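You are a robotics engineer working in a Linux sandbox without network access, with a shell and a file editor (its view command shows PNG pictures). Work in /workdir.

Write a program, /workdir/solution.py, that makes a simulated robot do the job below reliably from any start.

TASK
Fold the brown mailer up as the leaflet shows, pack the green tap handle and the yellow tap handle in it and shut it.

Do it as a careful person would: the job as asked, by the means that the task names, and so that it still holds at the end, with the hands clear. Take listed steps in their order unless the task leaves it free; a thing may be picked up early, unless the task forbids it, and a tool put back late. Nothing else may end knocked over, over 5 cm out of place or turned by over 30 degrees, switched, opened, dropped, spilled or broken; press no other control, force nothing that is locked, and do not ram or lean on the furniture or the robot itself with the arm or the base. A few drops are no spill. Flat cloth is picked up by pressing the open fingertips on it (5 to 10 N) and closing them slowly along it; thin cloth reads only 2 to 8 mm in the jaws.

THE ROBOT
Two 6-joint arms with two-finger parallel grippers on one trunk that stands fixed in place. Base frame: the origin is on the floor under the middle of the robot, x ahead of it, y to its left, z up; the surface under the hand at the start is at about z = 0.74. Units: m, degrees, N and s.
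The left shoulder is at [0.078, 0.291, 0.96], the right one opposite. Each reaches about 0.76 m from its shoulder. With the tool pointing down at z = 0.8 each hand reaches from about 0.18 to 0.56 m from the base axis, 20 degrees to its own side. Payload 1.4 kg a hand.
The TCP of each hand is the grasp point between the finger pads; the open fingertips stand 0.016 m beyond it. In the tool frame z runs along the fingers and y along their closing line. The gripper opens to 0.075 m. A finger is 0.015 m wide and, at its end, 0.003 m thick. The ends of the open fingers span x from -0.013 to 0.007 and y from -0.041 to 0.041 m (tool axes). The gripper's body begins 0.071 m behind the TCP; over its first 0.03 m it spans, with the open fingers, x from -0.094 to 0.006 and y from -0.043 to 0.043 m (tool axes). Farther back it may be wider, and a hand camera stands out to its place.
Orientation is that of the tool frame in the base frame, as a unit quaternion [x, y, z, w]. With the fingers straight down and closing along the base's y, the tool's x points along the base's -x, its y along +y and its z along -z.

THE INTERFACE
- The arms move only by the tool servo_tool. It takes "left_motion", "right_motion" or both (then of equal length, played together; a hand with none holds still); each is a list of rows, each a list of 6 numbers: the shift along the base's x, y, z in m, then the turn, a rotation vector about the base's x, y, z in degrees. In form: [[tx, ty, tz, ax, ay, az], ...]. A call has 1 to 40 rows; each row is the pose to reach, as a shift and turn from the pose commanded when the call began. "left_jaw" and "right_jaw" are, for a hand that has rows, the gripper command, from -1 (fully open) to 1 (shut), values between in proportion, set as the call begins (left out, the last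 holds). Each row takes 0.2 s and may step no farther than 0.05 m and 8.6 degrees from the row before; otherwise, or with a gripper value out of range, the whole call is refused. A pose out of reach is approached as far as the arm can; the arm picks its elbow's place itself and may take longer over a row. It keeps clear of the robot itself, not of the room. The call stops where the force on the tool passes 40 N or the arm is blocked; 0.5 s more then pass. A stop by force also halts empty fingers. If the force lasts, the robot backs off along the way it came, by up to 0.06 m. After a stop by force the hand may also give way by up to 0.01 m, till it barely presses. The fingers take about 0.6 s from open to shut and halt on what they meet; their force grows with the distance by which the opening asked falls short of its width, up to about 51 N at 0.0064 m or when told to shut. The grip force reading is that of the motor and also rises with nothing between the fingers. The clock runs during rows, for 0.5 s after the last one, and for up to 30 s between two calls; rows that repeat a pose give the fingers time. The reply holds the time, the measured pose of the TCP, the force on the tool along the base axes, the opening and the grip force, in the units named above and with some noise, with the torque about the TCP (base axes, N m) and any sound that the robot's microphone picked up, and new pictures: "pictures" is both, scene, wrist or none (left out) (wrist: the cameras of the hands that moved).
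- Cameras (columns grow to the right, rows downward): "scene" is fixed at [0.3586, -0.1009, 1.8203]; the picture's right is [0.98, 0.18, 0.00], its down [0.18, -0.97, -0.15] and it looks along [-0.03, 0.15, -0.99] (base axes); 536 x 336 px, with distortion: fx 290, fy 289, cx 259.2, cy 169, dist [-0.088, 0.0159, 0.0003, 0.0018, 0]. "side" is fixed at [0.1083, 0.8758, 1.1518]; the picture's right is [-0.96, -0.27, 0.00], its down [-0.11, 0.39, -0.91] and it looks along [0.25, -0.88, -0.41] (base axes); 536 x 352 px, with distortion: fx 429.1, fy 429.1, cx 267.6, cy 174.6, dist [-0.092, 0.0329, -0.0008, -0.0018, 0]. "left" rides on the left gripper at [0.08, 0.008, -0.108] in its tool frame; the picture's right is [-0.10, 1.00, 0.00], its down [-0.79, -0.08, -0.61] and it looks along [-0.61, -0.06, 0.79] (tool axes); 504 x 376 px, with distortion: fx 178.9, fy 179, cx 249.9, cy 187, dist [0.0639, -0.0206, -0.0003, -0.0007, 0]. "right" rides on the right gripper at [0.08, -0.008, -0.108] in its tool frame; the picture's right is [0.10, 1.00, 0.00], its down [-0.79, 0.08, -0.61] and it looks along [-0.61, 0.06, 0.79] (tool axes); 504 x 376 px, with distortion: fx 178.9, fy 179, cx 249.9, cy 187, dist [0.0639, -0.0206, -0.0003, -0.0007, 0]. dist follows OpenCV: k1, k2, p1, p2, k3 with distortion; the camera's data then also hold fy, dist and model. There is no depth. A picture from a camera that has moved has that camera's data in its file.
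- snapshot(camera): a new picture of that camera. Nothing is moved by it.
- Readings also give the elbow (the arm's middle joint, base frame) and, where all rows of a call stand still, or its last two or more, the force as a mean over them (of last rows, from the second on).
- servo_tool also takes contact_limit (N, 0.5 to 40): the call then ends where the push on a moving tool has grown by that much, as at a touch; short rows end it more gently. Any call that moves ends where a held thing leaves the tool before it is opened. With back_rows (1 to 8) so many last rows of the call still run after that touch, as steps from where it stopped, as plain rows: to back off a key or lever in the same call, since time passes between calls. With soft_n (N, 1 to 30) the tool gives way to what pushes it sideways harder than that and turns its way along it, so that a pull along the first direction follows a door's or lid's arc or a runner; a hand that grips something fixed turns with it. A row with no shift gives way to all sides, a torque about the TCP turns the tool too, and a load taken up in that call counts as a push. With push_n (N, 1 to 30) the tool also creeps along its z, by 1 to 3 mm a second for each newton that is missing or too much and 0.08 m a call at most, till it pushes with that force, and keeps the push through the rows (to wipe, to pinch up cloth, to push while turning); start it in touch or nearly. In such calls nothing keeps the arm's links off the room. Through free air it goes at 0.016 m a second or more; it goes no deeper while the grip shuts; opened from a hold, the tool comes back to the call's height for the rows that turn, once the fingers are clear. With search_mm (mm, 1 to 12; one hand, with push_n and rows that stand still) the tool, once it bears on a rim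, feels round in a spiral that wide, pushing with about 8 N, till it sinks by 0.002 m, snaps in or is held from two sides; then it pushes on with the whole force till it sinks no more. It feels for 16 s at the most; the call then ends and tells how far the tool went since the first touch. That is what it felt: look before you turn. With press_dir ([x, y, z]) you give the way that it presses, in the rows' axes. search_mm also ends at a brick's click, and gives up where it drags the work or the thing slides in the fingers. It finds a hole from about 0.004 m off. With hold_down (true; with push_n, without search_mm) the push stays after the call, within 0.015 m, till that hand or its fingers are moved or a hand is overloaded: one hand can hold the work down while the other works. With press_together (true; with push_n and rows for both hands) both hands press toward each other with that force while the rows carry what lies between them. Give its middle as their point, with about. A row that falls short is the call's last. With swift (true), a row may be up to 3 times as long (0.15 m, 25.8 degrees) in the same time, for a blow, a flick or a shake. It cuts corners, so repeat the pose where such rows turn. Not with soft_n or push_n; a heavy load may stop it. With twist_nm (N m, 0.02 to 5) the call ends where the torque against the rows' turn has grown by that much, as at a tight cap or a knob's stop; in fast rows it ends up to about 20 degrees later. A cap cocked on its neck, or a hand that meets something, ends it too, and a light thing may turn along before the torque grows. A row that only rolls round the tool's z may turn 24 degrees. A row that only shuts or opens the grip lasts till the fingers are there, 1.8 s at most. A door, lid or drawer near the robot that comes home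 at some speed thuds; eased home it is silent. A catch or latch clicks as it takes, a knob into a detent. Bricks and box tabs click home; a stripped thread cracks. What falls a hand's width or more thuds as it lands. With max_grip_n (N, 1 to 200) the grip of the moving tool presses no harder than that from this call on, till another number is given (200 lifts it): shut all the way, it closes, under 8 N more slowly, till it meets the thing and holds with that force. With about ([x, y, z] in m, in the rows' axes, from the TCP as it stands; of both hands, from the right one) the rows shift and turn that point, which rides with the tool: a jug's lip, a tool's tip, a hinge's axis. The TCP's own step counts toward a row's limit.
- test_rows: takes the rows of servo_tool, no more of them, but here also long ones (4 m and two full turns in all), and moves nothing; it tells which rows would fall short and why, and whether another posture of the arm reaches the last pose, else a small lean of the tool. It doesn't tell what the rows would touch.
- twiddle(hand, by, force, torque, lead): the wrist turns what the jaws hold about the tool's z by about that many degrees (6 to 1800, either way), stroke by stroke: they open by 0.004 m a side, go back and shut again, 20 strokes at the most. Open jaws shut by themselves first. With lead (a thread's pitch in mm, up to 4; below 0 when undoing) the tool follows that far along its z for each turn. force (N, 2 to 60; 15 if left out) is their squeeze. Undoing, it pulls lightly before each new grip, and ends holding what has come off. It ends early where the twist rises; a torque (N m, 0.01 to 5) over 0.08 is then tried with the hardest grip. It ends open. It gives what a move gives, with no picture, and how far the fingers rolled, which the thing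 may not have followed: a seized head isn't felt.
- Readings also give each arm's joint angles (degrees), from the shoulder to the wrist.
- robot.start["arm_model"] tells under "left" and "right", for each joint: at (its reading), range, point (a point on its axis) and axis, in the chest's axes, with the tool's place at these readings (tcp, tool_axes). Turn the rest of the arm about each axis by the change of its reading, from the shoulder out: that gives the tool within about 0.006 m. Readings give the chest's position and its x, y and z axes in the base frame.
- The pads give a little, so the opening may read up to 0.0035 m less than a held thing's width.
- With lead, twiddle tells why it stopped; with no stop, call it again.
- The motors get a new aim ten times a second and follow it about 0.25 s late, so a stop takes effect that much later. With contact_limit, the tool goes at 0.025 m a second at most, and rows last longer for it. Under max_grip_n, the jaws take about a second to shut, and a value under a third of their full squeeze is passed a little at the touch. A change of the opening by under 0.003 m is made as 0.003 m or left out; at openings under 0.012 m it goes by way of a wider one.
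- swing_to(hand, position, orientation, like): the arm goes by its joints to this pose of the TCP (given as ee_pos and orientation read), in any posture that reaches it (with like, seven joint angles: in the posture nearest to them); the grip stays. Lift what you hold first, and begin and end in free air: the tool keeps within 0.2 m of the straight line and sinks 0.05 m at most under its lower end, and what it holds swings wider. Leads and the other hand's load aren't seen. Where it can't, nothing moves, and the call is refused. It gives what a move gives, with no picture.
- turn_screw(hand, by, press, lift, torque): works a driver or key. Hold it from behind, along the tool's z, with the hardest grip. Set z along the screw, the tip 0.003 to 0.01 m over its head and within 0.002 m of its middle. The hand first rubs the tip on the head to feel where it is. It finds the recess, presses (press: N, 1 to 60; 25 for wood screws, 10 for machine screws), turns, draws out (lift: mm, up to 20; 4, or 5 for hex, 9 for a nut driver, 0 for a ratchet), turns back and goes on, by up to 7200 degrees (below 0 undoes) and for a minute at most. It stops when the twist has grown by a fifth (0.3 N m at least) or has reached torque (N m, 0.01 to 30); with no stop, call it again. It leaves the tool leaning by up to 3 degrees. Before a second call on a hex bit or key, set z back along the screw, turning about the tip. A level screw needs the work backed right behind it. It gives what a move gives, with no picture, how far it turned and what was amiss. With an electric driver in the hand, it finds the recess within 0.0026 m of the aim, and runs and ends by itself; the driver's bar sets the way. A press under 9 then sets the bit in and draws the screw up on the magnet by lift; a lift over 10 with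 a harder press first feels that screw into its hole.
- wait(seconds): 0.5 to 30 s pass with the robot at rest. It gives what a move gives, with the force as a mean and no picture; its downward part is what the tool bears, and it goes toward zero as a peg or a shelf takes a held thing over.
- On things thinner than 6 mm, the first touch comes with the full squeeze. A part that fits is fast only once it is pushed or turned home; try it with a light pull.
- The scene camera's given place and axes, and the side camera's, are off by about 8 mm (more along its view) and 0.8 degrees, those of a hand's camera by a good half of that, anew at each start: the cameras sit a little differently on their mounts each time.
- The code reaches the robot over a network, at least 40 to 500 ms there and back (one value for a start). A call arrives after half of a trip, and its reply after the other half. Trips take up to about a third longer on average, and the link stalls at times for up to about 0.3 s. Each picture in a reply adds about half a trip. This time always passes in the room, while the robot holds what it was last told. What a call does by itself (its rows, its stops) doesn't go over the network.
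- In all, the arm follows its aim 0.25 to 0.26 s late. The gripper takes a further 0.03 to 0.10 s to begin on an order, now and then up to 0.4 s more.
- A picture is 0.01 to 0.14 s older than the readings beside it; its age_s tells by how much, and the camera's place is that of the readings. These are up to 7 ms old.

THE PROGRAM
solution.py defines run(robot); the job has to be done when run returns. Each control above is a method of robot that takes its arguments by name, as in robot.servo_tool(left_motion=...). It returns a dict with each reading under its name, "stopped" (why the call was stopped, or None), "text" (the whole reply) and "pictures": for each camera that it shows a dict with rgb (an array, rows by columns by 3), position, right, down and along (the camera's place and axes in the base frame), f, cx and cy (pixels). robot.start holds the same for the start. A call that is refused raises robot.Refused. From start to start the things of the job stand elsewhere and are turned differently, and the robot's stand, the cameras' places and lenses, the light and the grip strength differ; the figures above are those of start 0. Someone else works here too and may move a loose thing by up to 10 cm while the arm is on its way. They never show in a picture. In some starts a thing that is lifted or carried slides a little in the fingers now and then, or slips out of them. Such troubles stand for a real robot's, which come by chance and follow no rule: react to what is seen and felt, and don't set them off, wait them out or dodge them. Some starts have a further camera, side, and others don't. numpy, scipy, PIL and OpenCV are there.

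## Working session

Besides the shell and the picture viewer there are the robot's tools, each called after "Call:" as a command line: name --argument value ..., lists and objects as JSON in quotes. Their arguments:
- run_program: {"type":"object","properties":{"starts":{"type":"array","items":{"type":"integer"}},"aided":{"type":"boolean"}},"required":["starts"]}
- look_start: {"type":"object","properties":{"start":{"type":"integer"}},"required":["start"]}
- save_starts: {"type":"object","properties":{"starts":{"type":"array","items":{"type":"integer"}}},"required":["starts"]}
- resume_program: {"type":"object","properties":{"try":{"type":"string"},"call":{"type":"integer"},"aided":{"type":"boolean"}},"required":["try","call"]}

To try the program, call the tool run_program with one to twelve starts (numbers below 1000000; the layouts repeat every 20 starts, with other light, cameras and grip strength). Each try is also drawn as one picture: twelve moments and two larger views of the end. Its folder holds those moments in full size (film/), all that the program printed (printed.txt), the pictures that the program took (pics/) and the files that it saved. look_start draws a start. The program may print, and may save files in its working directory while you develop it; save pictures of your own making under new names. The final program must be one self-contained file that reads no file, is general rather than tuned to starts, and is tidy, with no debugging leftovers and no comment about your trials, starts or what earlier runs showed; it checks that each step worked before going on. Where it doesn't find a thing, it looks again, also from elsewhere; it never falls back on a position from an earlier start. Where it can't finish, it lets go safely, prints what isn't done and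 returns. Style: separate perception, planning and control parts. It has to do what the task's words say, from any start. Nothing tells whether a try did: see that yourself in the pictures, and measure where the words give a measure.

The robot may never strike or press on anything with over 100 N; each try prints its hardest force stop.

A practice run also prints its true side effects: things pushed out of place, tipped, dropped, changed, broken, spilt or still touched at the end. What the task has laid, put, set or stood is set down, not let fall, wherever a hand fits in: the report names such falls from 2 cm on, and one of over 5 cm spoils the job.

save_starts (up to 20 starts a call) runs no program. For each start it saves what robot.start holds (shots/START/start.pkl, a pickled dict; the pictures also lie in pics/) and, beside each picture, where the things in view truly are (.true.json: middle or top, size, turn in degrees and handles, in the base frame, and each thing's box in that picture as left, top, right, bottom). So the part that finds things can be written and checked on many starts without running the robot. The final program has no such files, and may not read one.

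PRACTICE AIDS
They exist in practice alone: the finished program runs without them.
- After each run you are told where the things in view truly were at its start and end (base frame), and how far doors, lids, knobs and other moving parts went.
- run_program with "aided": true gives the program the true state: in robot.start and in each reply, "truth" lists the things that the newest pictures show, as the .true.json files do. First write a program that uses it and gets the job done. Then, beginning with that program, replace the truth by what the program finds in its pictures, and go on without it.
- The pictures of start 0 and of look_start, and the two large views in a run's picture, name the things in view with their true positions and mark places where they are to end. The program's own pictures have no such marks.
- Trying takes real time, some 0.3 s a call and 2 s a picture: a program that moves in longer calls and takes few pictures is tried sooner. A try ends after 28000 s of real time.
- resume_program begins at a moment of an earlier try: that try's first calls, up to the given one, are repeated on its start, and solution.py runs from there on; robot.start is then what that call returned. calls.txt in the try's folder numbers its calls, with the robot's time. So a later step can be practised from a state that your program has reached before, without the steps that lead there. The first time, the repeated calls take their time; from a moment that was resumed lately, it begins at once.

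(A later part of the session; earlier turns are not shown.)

Call:
run_program --starts '[200,201,202,203,204,205,206,207,208,209,211,212]' --aided true

```text
start 200: the program ran to its end; ended at 2136 s after 1101 calls; force stops 0; side effects: none; picture: runs/088_start200/film.png
truly, at the start (base frame, m): brown mailer middle [0.266, 0.028, 0.741], turned -76.0 degrees; green tap handle middle [0.395, 0.402, 0.749], turned 145.0 degrees; brown mailer inside top [0.27, 0.029, 0.743], turned -76.0 degrees; yellow tap handle middle [0.473, -0.235, 0.749], turned -28.0 degrees; brown mailer right outer wall middle [0.3, -0.102, 0.741], turned to -0.0 degrees (shut 90.0, open 0.0); brown mailer right front ear middle [0.219, -0.111, 0.741], turned to -0.0 degrees (shut 90.0, open 0.0); brown mailer right wall top middle [0.308, -0.135, 0.741], turned to -0.0 degrees (shut 90.0, open 0.0); brown mailer front wall middle [0.187, 0.007, 0.741], turned to 0.0 degrees (shut 90.0, open 0.0); brown mailer right back ear middle [0.375, -0.071, 0.741], turned to 0.0 degrees (shut 90.0, open 0.0); brown mailer left back ear middle [0.314, 0.166, 0.741], turned to 0.0 degrees (shut 90.0, open 0.0); brown mailer right inner wall middle [0.317, -0.167, 0.741], turned to -0.0 degrees (shut 90.0, open 0.0); brown mailer left inner wall middle [0.216, 0.222, 0.741], turned to -0.0 degrees (shut 90.0, open 0.0); brown mailer left lid wing middle [0.395, 0.179, 0.741], turned to 0.0 degrees (shut 90.0, open 0.0); brown mailer left wall top middle [0.225, 0.19, 0.741], turned to -0.0 degrees (shut 90.0, open 0.0); brown mailer back wall middle [0.346, 0.048, 0.741], turned to -0.0 degrees (shut 90.0, open 0.0); brown mailer left outer wall middle [0.233, 0.157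, 0.741], turned to -0.0 degrees (shut 90.0, open 0.0)
truly, at the end (base frame, m): brown mailer middle [0.368, -0.007, 0.741], turned -89.0 degrees; green tap handle middle [0.386, -0.006, 0.752], turned 90.0 degrees; brown mailer inside top [0.372, -0.007, 0.743], turned -89.0 degrees; yellow tap handle middle [0.349, -0.009, 0.752], turned -86.0 degrees
truly, parts that move: brown mailer right outer wall turns from 90 (shut) to 0 (open) degrees: -0 at the start, -0.1 to 90.4 on the way, 89.6 at the end; brown mailer right front ear turns from 90 (shut) to 0 (open) degrees: -0 at the start, -11.9 to 169.1 on the way, 89.5 at the end; brown mailer right wall top turns from 90 (shut) to 0 (open) degrees: -0 at the start, -0.1 to 98.7 on the way, 83.2 at the end; brown mailer front wall turns from 90 (shut) to 0 (open) degrees: 0 at the start, 0 to 140.7 on the way, 89.2 at the end; brown mailer right back ear turns from 90 (shut) to 0 (open) degrees: 0 at the start, -27.4 to 162.8 on the way, 89.5 at the end; brown mailer left back ear turns from 90 (shut) to 0 (open) degrees: 0 at the start, -27.4 to 170.1 on the way, 89.5 at the end; brown mailer right inner wall turns from 90 (shut) to 0 (open) degrees: -0 at the start, -0.1 to 110.7 on the way, 96 at the end; brown mailer left inner wall turns from 90 (shut) to 0 (open) degrees: -0 at the start, -0 to 111.4 on the way, 97.3 at the end
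Try 1 to roll the left wall in: the tab of the left wall does not click home.
END t 2136.1

start 201: the program ran to its end; ended at 1552 s after 1046 calls; force stops 0; side effects: none; picture: runs/088_start201/film.png
truly, at the start (base frame, m): brown mailer middle [0.283, -0.032, 0.741], turned -88.0 degrees; green tap handle middle [0.378, 0.335, 0.749], turned -87.0 degrees; brown mailer inside top [0.287, -0.032, 0.743], turned -88.0 degrees; yellow tap handle middle [0.343, -0.287, 0.749], turned -179.0 degrees; brown mailer left outer wall middle [0.279, 0.102, 0.741], turned to -0.0 degrees (shut 90.0, open 0.0); brown mailer left wall top middle [0.279, 0.136, 0.741], turned to -0.0 degrees (shut 90.0, open 0.0); brown mailer left back ear middle [0.36, 0.093, 0.741], turned to 0.0 degrees (shut 90.0, open 0.0); brown mailer left inner wall middle [0.278, 0.169, 0.741], turned to -0.0 degrees (shut 90.0, open 0.0); brown mailer left front ear middle [0.199, 0.089, 0.741], turned to -0.0 degrees (shut 90.0, open 0.0); brown mailer left lid wing middle [0.442, 0.087, 0.741], turned to 0.0 degrees (shut 90.0, open 0.0); brown mailer back wall middle [0.365, -0.029, 0.741], turned to -0.0 degrees (shut 90.0, open 0.0); brown mailer front wall middle [0.202, -0.034, 0.741], turned to 0.0 degrees (shut 90.0, open 0.0); brown mailer right outer wall middle [0.287, -0.166, 0.741], turned to -0.0 degrees (shut 90.0, open 0.0); brown mailer lid middle [0.446, -0.027, 0.741], turned to -0.0 degrees (shut 90.0, open 0.0); brown mailer right wall top middle [0.288, -0.199, 0.741], turned to -0.0 degrees (shut 90.0, open 0.0); brown mailer right back ear middle [0.367, -0.152, 0.741], turned to 0.0 degrees (shut 90.0, open 0.0)
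truly, at the end (base frame, m): brown mailer middle [0.412, -0.018, 0.741], turned -75.0 degrees; green tap handle middle [0.386, 0.423, 0.749], turned 1.0 degrees; brown mailer inside top [0.416, -0.017, 0.743], turned -75.0 degrees; yellow tap handle middle [0.407, -0.404, 0.749], turned -179.0 degrees; brown mailer right inner wall middle [0.463, -0.212, 0.742], turned to -0.0 degrees (shut 90.0, open 0.0); brown mailer right wall top middle [0.455, -0.18, 0.742], turned to -0.1 degrees (shut 90.0, open 0.0)
truly, parts that move: brown mailer left outer wall turns from 90 (shut) to 0 (open) degrees: -0 at the start, -0 to 90.5 on the way, 52 at the end; brown mailer left wall top turns from 90 (shut) to 0 (open) degrees: -0 at the start, -0.1 to 60.9 on the way, 34.7 at the end; brown mailer left back ear turns from 90 (shut) to 0 (open) degrees: 0 at the start, -22.5 to 163 on the way, 86.9 at the end; brown mailer left inner wall turns from 90 (shut) to 0 (open) degrees: -0 at the start, -0 to 136 on the way, 75.9 at the end; brown mailer left front ear turns from 90 (shut) to 0 (open) degrees: -0 at the start, -9.5 to 172 on the way, 88.4 at the end; brown mailer left lid wing turns from 90 (shut) to 0 (open) degrees: 0 at the start, -0.1 to 0.1 on the way, 0 at the end; brown mailer back wall turns from 90 (shut) to 0 (open) degrees: -0 at the start, -0 to 144.8 on the way, 80.1 at the end; brown mailer front wall turns from 90 (shut) to 0 (open) degrees: 0 at the start, 0 to 139.5 on the way, 77.7 at the end
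Try 1 to roll the left wall in: the tab of the left wall does not click home.
Try 2 to roll the left wall in: the tab of the left wall does not click home.
Try 3 to roll the left wall in: the tab of the left wall does not click home.
Try 4 to roll the left wall in: the tab of the left wall does not click home.
TROUBLE 8 roll the left wall in

start 202: the program ran to its end; ended at 1732 s after 996 calls; force stops 0; side effects: none; picture: runs/088_start202/film.png
truly, at the start (base frame, m): brown mailer middle [0.292, 0.077, 0.741], turned -116.0 degrees; green tap handle middle [0.539, 0.387, 0.749], turned -50.0 degrees; brown mailer inside top [0.295, 0.075, 0.743], turned -116.0 degrees; yellow tap handle middle [0.473, -0.218, 0.749], turned -41.0 degrees; brown mailer left outer wall middle [0.35, 0.198, 0.741], turned to -0.0 degrees (shut 90.0, open 0.0); brown mailer left wall top middle [0.364, 0.228, 0.741], turned to -0.0 degrees (shut 90.0, open 0.0); brown mailer left inner wall middle [0.378, 0.258, 0.741], turned to -0.0 degrees (shut 90.0, open 0.0); brown mailer left front ear middle [0.272, 0.222, 0.741], turned to -0.0 degrees (shut 90.0, open 0.0); brown mailer left back ear middle [0.417, 0.152, 0.741], turned to 0.0 degrees (shut 90.0, open 0.0); brown mailer front wall middle [0.218, 0.112, 0.741], turned to 0.0 degrees (shut 90.0, open 0.0); brown mailer back wall middle [0.366, 0.041, 0.741], turned to -0.0 degrees (shut 90.0, open 0.0); brown mailer left lid wing middle [0.487, 0.11, 0.741], turned to 0.0 degrees (shut 90.0, open 0.0); brown mailer lid middle [0.438, 0.007, 0.741], turned to -0.0 degrees (shut 90.0, open 0.0); brown mailer right outer wall middle [0.234, -0.044, 0.741], turned to -0.0 degrees (shut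 90.0, open 0.0); brown mailer right front ear middle [0.166, 0.001, 0.741], turned to -0.0 degrees (shut 90.0, open 0.0); brown mailer right back ear middle [0.311, -0.068, 0.741], turned to 0.0 degrees (shut 90.0, open 0.0)
truly, at the end (base frame, m): brown mailer middle [0.411, -0.126, 0.741], turned -69.0 degrees; green tap handle middle [0.4, 0.409, 0.749], turned -1.0 degrees; brown mailer inside top [0.415, -0.125, 0.743], turned -69.0 degrees; yellow tap handle middle [0.385, -0.414, 0.749], turned -1.0 degrees; brown mailer right inner wall middle [0.482, -0.314, 0.742], turned to -0.1 degrees (shut 90.0, open 0.0); brown mailer right front ear middle [0.413, -0.232, 0.774], turned to 90.6 degrees (shut 90.0, open 0.0); brown mailer right wall top middle [0.47, -0.283, 0.742], turned to 0.0 degrees (shut 90.0, open 0.0); brown mailer right outer wall middle [0.458, -0.251, 0.742], turned to 0.3 degrees (shut 90.0, open 0.0); brown mailer right back ear middle [0.478, -0.208, 0.774], turned to 87.7 degrees (shut 90.0, open 0.0); brown mailer front wall middle [0.357, -0.146, 0.771], turned to 78.7 degrees (shut 90.0, open 0.0); brown mailer right lid wing middle [0.535, -0.2, 0.843], turned to 20.2 degrees (shut 90.0, open 0.0)
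truly, parts that move: brown mailer left outer wall turns from 90 (shut) to 0 (open) degrees: -0 at the start, -0 to 90.5 on the way, 55.1 at the end; brown mailer left wall top turns from 90 (shut) to 0 (open) degrees: -0 at the start, -0 to 60.9 on the way, 34.8 at the end; brown mailer left inner wall turns from 90 (shut) to 0 (open) degrees: -0 at the start, -0 to 137.1 on the way, 79.4 at the end; brown mailer left front ear turns from 90 (shut) to 0 (open) degrees: -0 at the start, -8 to 171.4 on the way, 88.8 at the end; brown mailer left back ear turns from 90 (shut) to 0 (open) degrees: 0 at the start, -26.1 to 167.8 on the way, 88.8 at the end; brown mailer front wall turns from 90 (shut) to 0 (open) degrees: 0 at the start, 0 to 138.8 on the way, 78.7 at the end; brown mailer back wall turns from 90 (shut) to 0 (open) degrees: -0 at the start, -0 to 145.9 on the way, 81.4 at the end; brown mailer left lid wing turns from 90 (shut) to 0 (open) degrees: 0 at the start, 0 to 0.5 on the way, 0.2 at the end
Try 1 to lay the handles aside: the right fingers did not get hold of the yellow handle.
Try 1 to roll the left wall in: the tab of the left wall does not click home.
Try 2 to roll the left wall in: the tab of the left wall does not click home.
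Try 3 to roll the left wall in: the tab of the left wall does not click home.
Try 4 to roll the left wall in: the tab of the left wall does not click home.
TROUBLE 8 roll the left wall in

start 203: the program ran to its end; ended at 1343 s after 897 calls; force stops 0; side effects: none; picture: runs/088_start203/film.png
truly, at the start (base frame, m): brown mailer middle [0.368, 0.042, 0.741], turned -90.0 degrees; green tap handle middle [0.475, 0.423, 0.749], turned -91.0 degrees; brown mailer inside top [0.372, 0.042, 0.743], turned -90.0 degrees; yellow tap handle middle [0.566, -0.192, 0.749], turned -173.0 degrees; brown mailer left wall top middle [0.368, 0.21, 0.741], turned to -0.0 degrees (shut 90.0, open 0.0); brown mailer left outer wall middle [0.368, 0.176, 0.741], turned to -0.0 degrees (shut 90.0, open 0.0); brown mailer left inner wall middle [0.368, 0.243, 0.741], turned to -0.0 degrees (shut 90.0, open 0.0); brown mailer left front ear middle [0.287, 0.165, 0.741], turned to -0.0 degrees (shut 90.0, open 0.0); brown mailer left back ear middle [0.449, 0.165, 0.741], turned to 0.0 degrees (shut 90.0, open 0.0); brown mailer front wall middle [0.286, 0.042, 0.741], turned to 0.0 degrees (shut 90.0, open 0.0); brown mailer back wall middle [0.45, 0.042, 0.741], turned to -0.0 degrees (shut 90.0, open 0.0); brown mailer left lid wing middle [0.531, 0.157, 0.741], turned to 0.0 degrees (shut 90.0, open 0.0); brown mailer lid middle [0.531, 0.042, 0.741], turned to -0.0 degrees (shut 90.0, open 0.0); brown mailer right front ear middle [0.288, -0.08, 0.741], turned to -0.0 degrees (shut 90.0, open 0.0); brown mailer right outer wall middle [0.368, -0.092, 0.741], turned to -0.0 degrees (shut 90.0, open 0.0); brown mailer right back ear middle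 [0.449, -0.08, 0.741], turned to 0.0 degrees (shut 90.0, open 0.0)
truly, at the end (base frame, m): brown mailer middle [0.425, 0.009, 0.741], turned -82.0 degrees; green tap handle middle [0.394, 0.419, 0.749], turned 0.0 degrees; brown mailer inside top [0.429, 0.01, 0.743], turned -82.0 degrees; yellow tap handle middle [0.417, -0.41, 0.749], turned -179.0 degrees; brown mailer right inner wall middle [0.454, -0.19, 0.743], turned to -0.0 degrees (shut 90.0, open 0.0)
truly, parts that move: brown mailer left wall top turns from 90 (shut) to 0 (open) degrees: -0 at the start, -0.1 to 77.1 on the way, 74.7 at the end; brown mailer left outer wall turns from 90 (shut) to 0 (open) degrees: -0 at the start, -0 to 90.4 on the way, 89.7 at the end; brown mailer left inner wall turns from 90 (shut) to 0 (open) degrees: -0 at the start, -0 to 112 on the way, 104.4 at the end; brown mailer left front ear turns from 90 (shut) to 0 (open) degrees: -0 at the start, -4.7 to 171.2 on the way, 89.6 at the end; brown mailer left back ear turns from 90 (shut) to 0 (open) degrees: 0 at the start, -24.7 to 162.1 on the way, 89.5 at the end; brown mailer front wall turns from 90 (shut) to 0 (open) degrees: 0 at the start, 0 to 137.2 on the way, 81.6 at the end; brown mailer back wall turns from 90 (shut) to 0 (open) degrees: -0 at the start, -0 to 145.6 on the way, 87.1 at the end; brown mailer left lid wing turns from 90 (shut) to 0 (open) degrees: 0 at the start, 0 to 0.1 on the way, 0 at the end
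Try 1 to roll the left wall in: the tab of the left wall does not click home.
Try 2 to roll the left wall in: the tab of the left wall does not click home.
Try 3 to roll the left wall in: the tab of the left wall does not click home.
Try 4 to roll the left wall in: the tab of the left wall does not click home.
TROUBLE 8 roll the left wall in

start 204: the program ran to its end; ended at 1465 s after 956 calls; force stops 0; side effects: none; picture: runs/088_start204/film.png
truly, at the start (base frame, m): brown mailer middle [0.332, 0.04, 0.741], turned -73.0 degrees; green tap handle middle [0.463, 0.34, 0.749], turned 37.0 degrees; brown mailer inside top [0.336, 0.041, 0.743], turned -73.0 degrees; yellow tap handle middle [0.452, -0.186, 0.749], turned 13.0 degrees; brown mailer left inner wall middle [0.273, 0.232, 0.741], turned to -0.0 degrees (shut 90.0, open 0.0); brown mailer right inner wall middle [0.391, -0.152, 0.741], turned to -0.0 degrees (shut 90.0, open 0.0); brown mailer left wall top middle [0.283, 0.201, 0.741], turned to -0.0 degrees (shut 90.0, open 0.0); brown mailer right wall top middle [0.381, -0.12, 0.741], turned to -0.0 degrees (shut 90.0, open 0.0); brown mailer right front ear middle [0.291, -0.101, 0.741], turned to -0.0 degrees (shut 90.0, open 0.0); brown mailer left back ear middle [0.373, 0.181, 0.741], turned to 0.0 degrees (shut 90.0, open 0.0)
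truly, at the end (base frame, m): brown mailer middle [0.412, 0.011, 0.741], turned -83.0 degrees; green tap handle middle [0.386, 0.416, 0.749], turned 1.0 degrees; brown mailer inside top [0.416, 0.011, 0.743], turned -83.0 degrees; yellow tap handle middle [0.391, -0.412, 0.749], turned 0.0 degrees; brown mailer left wall top middle [0.394, 0.151, 0.793], turned to 34.7 degrees (shut 90.0, open 0.0); brown mailer right inner wall middle [0.438, -0.188, 0.742], turned to -0.0 degrees (shut 90.0, open 0.0)
truly, parts that move: brown mailer left inner wall turns from 90 (shut) to 0 (open) degrees: -0 at the start, -0 to 136.5 on the way, 76.9 at the end; brown mailer right inner wall turns from 90 (shut) to 0 (open) degrees: -0 at the start, -0 to -0 on the way, -0 at the end; brown mailer left wall top turns from 90 (shut) to 0 (open) degrees: -0 at the start, -0.1 to 60.9 on the way, 34.7 at the end; brown mailer right wall top turns from 90 (shut) to 0 (open) degrees: -0 at the start, -0.1 to -0 on the way, -0.1 at the end; brown mailer right front ear turns from 90 (shut) to 0 (open) degrees: -0 at the start, -6.8 to 167.3 on the way, 88.5 at the end; brown mailer left back ear turns from 90 (shut) to 0 (open) degrees: 0 at the start, -34.1 to 164.8 on the way, 87.4 at the end; brown mailer left outer wall turns from 90 (shut) to 0 (open) degrees: -0 at the start, -0 to 90.5 on the way, 59.1 at the end; brown mailer left lid wing turns from 90 (shut) to 0 (open) degrees: 0 at the start, 0 to 0.1 on the way, 0 at the end
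Try 1 to roll the left wall in: the tab of the left wall does not click home.
Try 2 to roll the left wall in: the tab of the left wall does not click home.
Try 3 to roll the left wall in: the tab of the left wall does not click home.
Try 4 to roll the left wall in: the tab of the left wall does not click home.
TROUBLE 8 roll the left wall in

start 205: the program ran to its end; ended at 1380 s after 870 calls; force stops 0; side effects: handle box left inner is still touched; picture: runs/088_start205/film.png
truly, at the start (base frame, m): brown mailer middle [0.272, 0.016, 0.741], turned -91.0 degrees; green tap handle middle [0.482, 0.293, 0.749], turned -106.0 degrees; brown mailer inside top [0.276, 0.016, 0.743], turned -91.0 degrees; yellow tap handle middle [0.277, -0.461, 0.749], turned -99.0 degrees; brown mailer left back ear middle [0.354, 0.137, 0.741], turned to 0.0 degrees (shut 90.0, open 0.0); brown mailer left outer wall middle [0.274, 0.15, 0.741], turned to -0.0 degrees (shut 90.0, open 0.0); brown mailer right inner wall middle [0.269, -0.185, 0.741], turned to -0.0 degrees (shut 90.0, open 0.0); brown mailer right wall top middle [0.27, -0.152, 0.741], turned to -0.0 degrees (shut 90.0, open 0.0); brown mailer left wall top middle [0.274, 0.183, 0.741], turned to -0.0 degrees (shut 90.0, open 0.0); brown mailer back wall middle [0.354, 0.015, 0.741], turned to -0.0 degrees (shut 90.0, open 0.0); brown mailer right back ear middle [0.351, -0.108, 0.741], turned to 0.0 degrees (shut 90.0, open 0.0); brown mailer right outer wall middle [0.27, -0.118, 0.741], turned to -0.0 degrees (shut 90.0, open 0.0); brown mailer left inner wall middle [0.275, 0.216, 0.741], turned to -0.0 degrees (shut 90.0, open 0.0); brown mailer left lid wing middle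 [0.436, 0.128, 0.741], turned to 0.0 degrees (shut 90.0, open 0.0); brown mailer left front ear middle [0.193, 0.139, 0.741], turned to -0.0 degrees (shut 90.0, open 0.0); brown mailer lid middle [0.434, 0.014, 0.741], turned to -0.0 degrees (shut 90.0, open 0.0)
truly, at the end (base frame, m): brown mailer middle [0.431, -0.01, 0.741], turned -83.0 degrees; green tap handle middle [0.41, 0.414, 0.749], turned 0.0 degrees; brown mailer inside top [0.435, -0.009, 0.743], turned -83.0 degrees; yellow tap handle middle [0.406, -0.414, 0.749], turned -1.0 degrees; brown mailer left inner wall middle [0.419, 0.087, 0.804], turned to 82.6 degrees (shut 90.0, open 0.0); brown mailer left wall top middle [0.415, 0.117, 0.801], turned to 30.6 degrees (shut 90.0, open 0.0); brown mailer left front ear middle [0.383, 0.085, 0.775], turned to 89.6 degrees (shut 90.0, open 0.0); brown mailer left outer wall middle [0.416, 0.105, 0.77], turned to 66.2 degrees (shut 90.0, open 0.0); brown mailer left back ear middle [0.452, 0.094, 0.774], turned to 89.1 degrees (shut 90.0, open 0.0); brown mailer right lid wing middle [0.534, -0.11, 0.844], turned to 22.9 degrees (shut 90.0, open 0.0); brown mailer right back ear middle [0.479, -0.112, 0.773], turned to 71.0 degrees (shut 90.0, open 0.0); brown mailer right front ear middle [0.409, -0.121, 0.774], turned to 71.0 degrees (shut 90.0, open 0.0); brown mailer front wall middle [0.374, -0.017, 0.771], turned to 78.3 degrees (shut 90.0, open 0.0); brown mailer left lid wing middle [0.511, 0.116, 0.838], turned to 0.2 degrees (shut 90.0, open 0.0); brown mailer right outer wall middle [0.448, -0.143, 0.742], turned to 0.7 degrees (shut 90.0, open 0.0); brown mailer lid middle [0.526, 0.002, 0.838], turned to -35.2 degrees (shut 90.0, open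 0.0)
truly, parts that move: brown mailer left back ear turns from 90 (shut) to 0 (open) degrees: 0 at the start, -27.9 to 167.3 on the way, 89.1 at the end; brown mailer left outer wall turns from 90 (shut) to 0 (open) degrees: -0 at the start, -0 to 91.1 on the way, 66.2 at the end; brown mailer right inner wall turns from 90 (shut) to 0 (open) degrees: -0 at the start, -0 to 0.2 on the way, -0 at the end; brown mailer right wall top turns from 90 (shut) to 0 (open) degrees: -0 at the start, -0.2 to -0 on the way, -0.1 at the end; brown mailer left wall top turns from 90 (shut) to 0 (open) degrees: -0 at the start, -11.6 to 74.7 on the way, 30.6 at the end; brown mailer back wall turns from 90 (shut) to 0 (open) degrees: -0 at the start, -0 to 146.6 on the way, 91.5 at the end; brown mailer right back ear turns from 90 (shut) to 0 (open) degrees: 0 at the start, -27.9 to 164.1 on the way, 71 at the end; brown mailer right outer wall turns from 90 (shut) to 0 (open) degrees: -0 at the start, -0 to 8 on the way, 0.7 at the end
Try 1 to roll the left wall in: the tab of the left wall does not click home.
Try 2 to roll the left wall in: the tab of the left wall does not click home.
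Try 3 to roll the left wall in: an arm has no free way to where it has to go.
Try 4 to roll the left wall in: the tab of the left wall does not click home.
TROUBLE 8 roll the left wall in

start 206: the program ran to its end; ended at 1896 s after 1080 calls; force stops 0; side effects: none; picture: runs/088_start206/film.png
truly, at the start (base frame, m): brown mailer middle [0.267, -0.107, 0.741], turned -93.0 degrees; green tap handle middle [0.508, 0.257, 0.749], turned 135.0 degrees; brown mailer inside top [0.271, -0.107, 0.743], turned -93.0 degrees; yellow tap handle middle [0.408, -0.404, 0.749], turned -19.0 degrees; brown mailer right wall top middle [0.258, -0.275, 0.741], turned to -0.0 degrees (shut 90.0, open 0.0); brown mailer right outer wall middle [0.26, -0.241, 0.741], turned to -0.0 degrees (shut 90.0, open 0.0); brown mailer right inner wall middle [0.256, -0.307, 0.741], turned to -0.0 degrees (shut 90.0, open 0.0); brown mailer right back ear middle [0.341, -0.234, 0.741], turned to 0.0 degrees (shut 90.0, open 0.0); brown mailer right front ear middle [0.18, -0.225, 0.741], turned to -0.0 degrees (shut 90.0, open 0.0); brown mailer right lid wing middle [0.423, -0.23, 0.741], turned to 0.0 degrees (shut 90.0, open 0.0); brown mailer back wall middle [0.35, -0.112, 0.741], turned to -0.0 degrees (shut 90.0, open 0.0); brown mailer front wall middle [0.186, -0.102, 0.741], turned to 0.0 degrees (shut 90.0, open 0.0); brown mailer lid middle [0.43, -0.116, 0.741], turned to -0.0 degrees (shut 90.0, open 0.0); brown mailer tuck flap middle [0.506, -0.12, 0.741], turned to -0.0 degrees (shut 90.0, open 0.0); brown mailer left back ear middle [0.355, 0.011, 0.741], turned to 0.0 degrees (shut 90.0, open 0.0); brown mailer left outer wall middle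 [0.275, 0.027, 0.741], turned to -0.0 degrees (shut 90.0, open 0.0)
truly, at the end (base frame, m): brown mailer middle [0.427, -0.016, 0.741], turned -88.0 degrees; green tap handle middle [0.418, 0.403, 0.749], turned 179.0 degrees; brown mailer inside top [0.431, -0.016, 0.743], turned -88.0 degrees; yellow tap handle middle [0.397, -0.421, 0.749], turned -1.0 degrees; brown mailer right inner wall middle [0.435, -0.217, 0.742], turned to -0.1 degrees (shut 90.0, open 0.0); brown mailer right wall top middle [0.434, -0.184, 0.742], turned to -0.1 degrees (shut 90.0, open 0.0); brown mailer left wall top middle [0.422, 0.125, 0.793], turned to 34.6 degrees (shut 90.0, open 0.0)
truly, parts that move: brown mailer right wall top turns from 90 (shut) to 0 (open) degrees: -0 at the start, -0.1 to -0 on the way, -0.1 at the end; brown mailer right outer wall turns from 90 (shut) to 0 (open) degrees: -0 at the start, -0 to 3.9 on the way, 0.6 at the end; brown mailer right inner wall turns from 90 (shut) to 0 (open) degrees: -0 at the start, -0.1 to -0 on the way, -0.1 at the end; brown mailer right back ear turns from 90 (shut) to 0 (open) degrees: 0 at the start, -25.3 to 163.1 on the way, 87.9 at the end; brown mailer right front ear turns from 90 (shut) to 0 (open) degrees: -0 at the start, -13.6 to 165.2 on the way, 88.2 at the end; brown mailer right lid wing turns from 90 (shut) to 0 (open) degrees: 0 at the start, 0 to 49 on the way, 21.8 at the end; brown mailer back wall turns from 90 (shut) to 0 (open) degrees: -0 at the start, -0 to 145.7 on the way, 81.1 at the end; brown mailer front wall turns from 90 (shut) to 0 (open) degrees: 0 at the start, 0 to 141.5 on the way, 80.3 at the end
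Try 1 to lay the handles aside: the green handle has slipped out of the fingers.
Try 1 to roll the left wall in: the tab of the left wall does not click home.
Try 2 to roll the left wall in: the tab of the left wall does not click home.
Try 3 to roll the left wall in: the tab of the left wall does not click home.
Try 4 to roll the left wall in: the tab of the left wall does not click home.
TROUBLE 8 roll the left wall in

start 207: the program ran to its end; ended at 1776 s after 937 calls; force stops 0; side effects: none; picture: runs/088_start207/film.png
truly, at the start (base frame, m): brown mailer middle [0.278, 0.008, 0.741], turned -64.0 degrees; green tap handle middle [0.486, 0.276, 0.749], turned -171.0 degrees; brown mailer inside top [0.282, 0.01, 0.743], turned -64.0 degrees; yellow tap handle middle [0.276, -0.399, 0.749], turned 7.0 degrees; brown mailer right outer wall middle [0.336, -0.113, 0.741], turned to -0.0 degrees (shut 90.0, open 0.0); brown mailer right front ear middle [0.259, -0.137, 0.741], turned to -0.0 degrees (shut 90.0, open 0.0); brown mailer right wall top middle [0.351, -0.143, 0.741], turned to -0.0 degrees (shut 90.0, open 0.0); brown mailer back wall middle [0.352, 0.043, 0.741], turned to -0.0 degrees (shut 90.0, open 0.0); brown mailer left back ear middle [0.298, 0.153, 0.741], turned to 0.0 degrees (shut 90.0, open 0.0); brown mailer right inner wall middle [0.365, -0.173, 0.741], turned to -0.0 degrees (shut 90.0, open 0.0); brown mailer lid middle [0.425, 0.078, 0.741], turned to -0.0 degrees (shut 90.0, open 0.0); brown mailer left outer wall middle [0.22, 0.129, 0.741], turned to -0.0 degrees (shut 90.0, open 0.0); brown mailer left lid wing middle [0.375, 0.181, 0.741], turned to 0.0 degrees (shut 90.0, open 0.0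); brown mailer right back ear middle [0.404, -0.068, 0.741], turned to 0.0 degrees (shut 90.0, open 0.0); brown mailer left wall top middle [0.206, 0.159, 0.741], turned to -0.0 degrees (shut 90.0, open 0.0); brown mailer front wall middle [0.205, -0.028, 0.741], turned to 0.0 degrees (shut 90.0, open 0.0)
truly, at the end (base frame, m): brown mailer middle [0.41, -0.026, 0.741], turned -83.0 degrees; green tap handle middle [0.397, 0.415, 0.749], turned -180.0 degrees; brown mailer inside top [0.414, -0.026, 0.743], turned -83.0 degrees; yellow tap handle middle [0.399, -0.413, 0.749], turned 0.0 degrees; brown mailer right inner wall middle [0.435, -0.226, 0.742], turned to -0.1 degrees (shut 90.0, open 0.0); brown mailer right wall top middle [0.431, -0.193, 0.742], turned to -0.1 degrees (shut 90.0, open 0.0); brown mailer right front ear middle [0.389, -0.13, 0.774], turned to 89.4 degrees (shut 90.0, open 0.0)
truly, parts that move: brown mailer right outer wall turns from 90 (shut) to 0 (open) degrees: -0 at the start, -0 to 1.1 on the way, 0.5 at the end; brown mailer right front ear turns from 90 (shut) to 0 (open) degrees: -0 at the start, -12.2 to 164.3 on the way, 89.4 at the end; brown mailer right wall top turns from 90 (shut) to 0 (open) degrees: -0 at the start, -0.1 to -0 on the way, -0.1 at the end; brown mailer back wall turns from 90 (shut) to 0 (open) degrees: -0 at the start, -0 to 144.6 on the way, 80.3 at the end; brown mailer left back ear turns from 90 (shut) to 0 (open) degrees: 0 at the start, -21.9 to 166.8 on the way, 89.5 at the end; brown mailer right inner wall turns from 90 (shut) to 0 (open) degrees: -0 at the start, -0.1 to -0 on the way, -0.1 at the end; brown mailer lid turns from 90 (shut) to 0 (open) degrees: -0 at the start,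 -69 to 7.8 on the way, -33.9 at the end; brown mailer left outer wall turns from 90 (shut) to 0 (open) degrees: -0 at the start, -0 to 90.5 on the way, 51.8 at the end
Try 1 to roll the left wall in: the tab of the left wall does not click home.
Try 2 to roll the left wall in: the tab of the left wall does not click home.
Try 3 to roll the left wall in: the tab of the left wall does not click home.
Try 4 to roll the left wall in: the tab of the left wall does not click home.
TROUBLE 8 roll the left wall in

start 208: the program ran to its end; ended at 1946 s after 1051 calls; force stops 0; side effects: none; picture: runs/088_start208/film.png
truly, at the start (base frame, m): brown mailer middle [0.266, -0.018, 0.741], turned -105.0 degrees; green tap handle middle [0.432, 0.333, 0.749], turned -152.0 degrees; brown mailer inside top [0.27, -0.019, 0.743], turned -105.0 degrees; yellow tap handle middle [0.372, -0.28, 0.749], turned -135.0 degrees; brown mailer left wall top middle [0.308, 0.144, 0.741], turned to -0.0 degrees (shut 90.0, open 0.0); brown mailer left inner wall middle [0.316, 0.176, 0.741], turned to -0.0 degrees (shut 90.0, open 0.0); brown mailer left outer wall middle [0.299, 0.111, 0.741], turned to -0.0 degrees (shut 90.0, open 0.0); brown mailer left front ear middle [0.218, 0.121, 0.741], turned to -0.0 degrees (shut 90.0, open 0.0); brown mailer left back ear middle [0.374, 0.08, 0.741], turned to 0.0 degrees (shut 90.0, open 0.0); brown mailer left lid wing middle [0.452, 0.052, 0.741], turned to 0.0 degrees (shut 90.0, open 0.0); brown mailer front wall middle [0.187, 0.002, 0.741], turned to 0.0 degrees (shut 90.0, open 0.0); brown mailer back wall middle [0.345, -0.039, 0.741], turned to -0.0 degrees (shut 90.0, open 0.0); brown mailer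 lid middle [0.423, -0.059, 0.741], turned to -0.0 degrees (shut 90.0, open 0.0); brown mailer right inner wall middle [0.215, -0.213, 0.741], turned to -0.0 degrees (shut 90.0, open 0.0); brown mailer right wall top middle [0.224, -0.181, 0.741], turned to -0.0 degrees (shut 90.0, open 0.0); brown mailer tuck flap middle [0.497, -0.078, 0.741], turned to -0.0 degrees (shut 90.0, open 0.0)
truly, at the end (base frame, m): brown mailer middle [0.365, 0.002, 0.741], turned -89.0 degrees; green tap handle middle [0.385, 0.001, 0.752], turned 92.0 degrees; brown mailer inside top [0.369, 0.002, 0.743], turned -89.0 degrees; yellow tap handle middle [0.348, 0.002, 0.752], turned -86.0 degrees
truly, parts that move: brown mailer left wall top turns from 90 (shut) to 0 (open) degrees: -0 at the start, -0 to 94.3 on the way, 80.6 at the end; brown mailer left inner wall turns from 90 (shut) to 0 (open) degrees: -0 at the start, -0 to 110 on the way, 98.7 at the end; brown mailer left outer wall turns from 90 (shut) to 0 (open) degrees: -0 at the start, -0 to 90.4 on the way, 89.6 at the end; brown mailer left front ear turns from 90 (shut) to 0 (open) degrees: -0 at the start, -14.2 to 169.5 on the way, 89.5 at the end; brown mailer left back ear turns from 90 (shut) to 0 (open) degrees: 0 at the start, -27.7 to 165.4 on the way, 89.5 at the end; brown mailer left lid wing turns from 90 (shut) to 0 (open) degrees: 0 at the start, 0 to 172 on the way, 95.5 at the end; brown mailer front wall turns from 90 (shut) to 0 (open) degrees: 0 at the start, 0 to 141.8 on the way, 89.2 at the end; brown mailer back wall turns from 90 (shut) to 0 (open) degrees: -0 at the start, -0 to 146.6 on the way, 91.2 at the end
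Try 1 to pack the handles: the green handle has slipped out of the fingers.
Try 2 to pack the handles: the green handle has slipped out of the fingers.
END t 1946.3

start 209: the program ran to its end; ended at 1735 s after 1066 calls; force stops 0; side effects: none; picture: runs/088_start209/film.png
truly, at the start (base frame, m): brown mailer middle [0.4, -0.143, 0.741], turned -84.0 degrees; green tap handle middle [0.442, 0.267, 0.749], turned 107.0 degrees; brown mailer inside top [0.404, -0.143, 0.743], turned -84.0 degrees; yellow tap handle middle [0.455, -0.455, 0.749], turned 28.0 degrees; brown mailer right front ear middle [0.333, -0.273, 0.741], turned to -0.0 degrees (shut 90.0, open 0.0); brown mailer right inner wall middle [0.422, -0.343, 0.741], turned to -0.0 degrees (shut 90.0, open 0.0); brown mailer right wall top middle [0.418, -0.31, 0.741], turned to -0.0 degrees (shut 90.0, open 0.0); brown mailer right outer wall middle [0.414, -0.276, 0.741], turned to -0.0 degrees (shut 90.0, open 0.0); brown mailer left inner wall middle [0.379, 0.057, 0.741], turned to -0.0 degrees (shut 90.0, open 0.0)
truly, at the end (base frame, m): brown mailer middle [0.366, -0.002, 0.741], turned -89.0 degrees; green tap handle middle [0.386, 0.001, 0.752], turned -90.0 degrees; brown mailer inside top [0.37, -0.002, 0.743], turned -89.0 degrees; yellow tap handle middle [0.348, -0.003, 0.752], turned -93.0 degrees
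truly, parts that move: brown mailer right front ear turns from 90 (shut) to 0 (open) degrees: -0 at the start, -0.9 to 167.4 on the way, 89.4 at the end; brown mailer right inner wall turns from 90 (shut) to 0 (open) degrees: -0 at the start, -0 to 111.1 on the way, 96.8 at the end; brown mailer right wall top turns from 90 (shut) to 0 (open) degrees: -0 at the start, -0.1 to 99.3 on the way, 82.5 at the end; brown mailer right outer wall turns from 90 (shut) to 0 (open) degrees: -0 at the start, -0 to 90.4 on the way, 89.6 at the end; brown mailer left inner wall turns from 90 (shut) to 0 (open) degrees: -0 at the start, -0 to 112.2 on the way, 96.9 at the end; brown mailer right back ear turns from 90 (shut) to 0 (open) degrees: 0 at the start, -22.7 to 169.1 on the way, 89.5 at the end; brown mailer front wall turns from 90 (shut) to 0 (open) degrees: 0 at the start, 0 to 134.7 on the way, 89.2 at the end; brown mailer left wall top turns from 90 (shut) to 0 (open) degrees: -0 at the start, -0 to 97.9 on the way, 82.4 at the end
Try 1 to roll the left wall in: the tab of the left wall does not click home.
END t 1734.5

start 211: the program ran to its end; ended at 2029 s after 1369 calls; force stops 0; side effects: none; picture: runs/088_start211/film.png
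truly, at the start (base frame, m): brown mailer middle [0.333, -0.03, 0.741], turned -84.0 degrees; green tap handle middle [0.492, 0.27, 0.749], turned -9.0 degrees; brown mailer inside top [0.337, -0.03, 0.743], turned -84.0 degrees; yellow tap handle middle [0.394, -0.401, 0.749], turned -142.0 degrees; brown mailer left front ear middle [0.241, 0.083, 0.741], turned to -0.0 degrees (shut 90.0, open 0.0); brown mailer left outer wall middle [0.319, 0.103, 0.741], turned to -0.0 degrees (shut 90.0, open 0.0); brown mailer left wall top middle [0.316, 0.137, 0.741], turned to -0.0 degrees (shut 90.0, open 0.0); brown mailer left inner wall middle [0.313, 0.17, 0.741], turned to -0.0 degrees (shut 90.0, open 0.0); brown mailer front wall middle [0.252, -0.039, 0.741], turned to 0.0 degrees (shut 90.0, open 0.0); brown mailer right front ear middle [0.266, -0.16, 0.741], turned to -0.0 degrees (shut 90.0, open 0.0); brown mailer right outer wall middle [0.347, -0.163, 0.741], turned to -0.0 degrees (shut 90.0, open 0.0); brown mailer right wall top middle [0.351, -0.197, 0.741], turned to -0.0 degrees (shut 90.0, open 0.0); brown mailer left back ear middle [0.401, 0.1, 0.741], turned to 0.0 degrees (shut 90.0, open 0.0); brown mailer right inner wall middle [0.354, -0.23, 0.741], turned to -0.0 degrees (shut 90.0, open 0.0); brown mailer back wall middle [0.415, -0.022, 0.741], turned to -0.0 degrees (shut 90.0, open 0.0); brown mailer right back ear middle [0.426, -0.144, 0.741], turned to 0.0 degrees (shut 90.0, open 0.0)
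truly, at the end (base frame, m): brown mailer middle [0.343, -0.002, 0.741], turned -94.0 degrees; green tap handle middle [0.375, -0.004, 0.752], turned -99.0 degrees; brown mailer inside top [0.347, -0.002, 0.743], turned -94.0 degrees; yellow tap handle middle [0.331, 0.0, 0.752], turned 83.0 degrees; brown mailer left wall top middle [0.35, 0.098, 0.803], turned to 77.5 degrees (shut 90.0, open 0.0)
truly, parts that move: brown mailer left front ear turns from 90 (shut) to 0 (open) degrees: -0 at the start, -2.3 to 168.8 on the way, 89.5 at the end; brown mailer left outer wall turns from 90 (shut) to 0 (open) degrees: -0 at the start, -0 to 90.5 on the way, 89.7 at the end; brown mailer left wall top turns from 90 (shut) to 0 (open) degrees: -0 at the start, -0.1 to 82.2 on the way, 77.5 at the end; brown mailer left inner wall turns from 90 (shut) to 0 (open) degrees: -0 at the start, -0 to 112.2 on the way, 101.7 at the end; brown mailer front wall turns from 90 (shut) to 0 (open) degrees: 0 at the start, 0 to 135.7 on the way, 89.2 at the end; brown mailer right front ear turns from 90 (shut) to 0 (open) degrees: -0 at the start, -2.3 to 170.4 on the way, 89.4 at the end; brown mailer right outer wall turns from 90 (shut) to 0 (open) degrees: -0 at the start, -0 to 90.4 on the way, 89.6 at the end; brown mailer right wall top turns from 90 (shut) to 0 (open) degrees: -0 at the start, -0.1 to 98.4 on the way, 83.3 at the end
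Try 1 to roll the left wall in: the tab of the left wall does not click home.
Try 2 to roll the left wall in: the tab of the left wall does not click home.
Try 3 to roll the left wall in: the tab of the left wall does not click home.
END t 2028.7

start 212: the program ran to its end; ended at 1560 s after 949 calls; force stops 0; side effects: none; picture: runs/088_start212/film.png
truly, at the start (base frame, m): brown mailer middle [0.321, 0.099, 0.741], turned -74.0 degrees; green tap handle middle [0.396, 0.378, 0.749], turned -58.0 degrees; brown mailer inside top [0.325, 0.1, 0.743], turned -74.0 degrees; yellow tap handle middle [0.466, -0.211, 0.749], turned 132.0 degrees; brown mailer left outer wall middle [0.284, 0.228, 0.741], turned to -0.0 degrees (shut 90.0, open 0.0); brown mailer left wall top middle [0.275, 0.26, 0.741], turned to -0.0 degrees (shut 90.0, open 0.0); brown mailer left inner wall middle [0.265, 0.292, 0.741], turned to -0.0 degrees (shut 90.0, open 0.0); brown mailer left back ear middle [0.365, 0.239, 0.741], turned to 0.0 degrees (shut 90.0, open 0.0); brown mailer left front ear middle [0.21, 0.194, 0.741], turned to -0.0 degrees (shut 90.0, open 0.0); brown mailer left lid wing middle [0.446, 0.254, 0.741], turned to 0.0 degrees (shut 90.0, open 0.0); brown mailer back wall middle [0.4, 0.122, 0.741], turned to -0.0 degrees (shut 90.0, open 0.0); brown mailer front wall middle [0.243, 0.076, 0.741], turned to 0.0 degrees (shut 90.0, open 0.0); brown mailer lid middle [0.477, 0.144, 0.741], turned to -0.0 degrees (shut 90.0, open 0.0); brown mailer tuck flap middle [0.551, 0.166, 0.741], turned to -0.0 degrees (shut 90.0, open 0.0); brown mailer right back ear middle [0.433, 0.004, 0.741], turned to 0.0 degrees (shut 90.0, open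 0.0); brown mailer right outer wall middle [0.358, -0.03, 0.741], turned to -0.0 degrees (shut 90.0, open 0.0)
truly, at the end (base frame, m): brown mailer middle [0.363, -0.007, 0.741], turned -90.0 degrees; green tap handle middle [0.383, -0.01, 0.752], turned -90.0 degrees; brown mailer inside top [0.367, -0.007, 0.743], turned -90.0 degrees; yellow tap handle middle [0.343, -0.008, 0.752], turned -91.0 degrees
truly, parts that move: brown mailer left outer wall turns from 90 (shut) to 0 (open) degrees: -0 at the start, -0 to 90.4 on the way, 89.6 at the end; brown mailer left wall top turns from 90 (shut) to 0 (open) degrees: -0 at the start, -0.1 to 98.2 on the way, 82.3 at the end; brown mailer left inner wall turns from 90 (shut) to 0 (open) degrees: -0 at the start, -0 to 110.9 on the way, 97 at the end; brown mailer left back ear turns from 90 (shut) to 0 (open) degrees: 0 at the start, -30.9 to 166.6 on the way, 89.5 at the end; brown mailer left front ear turns from 90 (shut) to 0 (open) degrees: -0 at the start, -4.6 to 170.4 on the way, 89.4 at the end; brown mailer left lid wing turns from 90 (shut) to 0 (open) degrees: 0 at the start, 0 to 172 on the way, 94.1 at the end; brown mailer back wall turns from 90 (shut) to 0 (open) degrees: -0 at the start, -0 to 147.8 on the way, 91.2 at the end; brown mailer front wall turns from 90 (shut) to 0 (open) degrees: 0 at the start, 0 to 137.1 on the way, 89.2 at the end
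END t 1559.6
```

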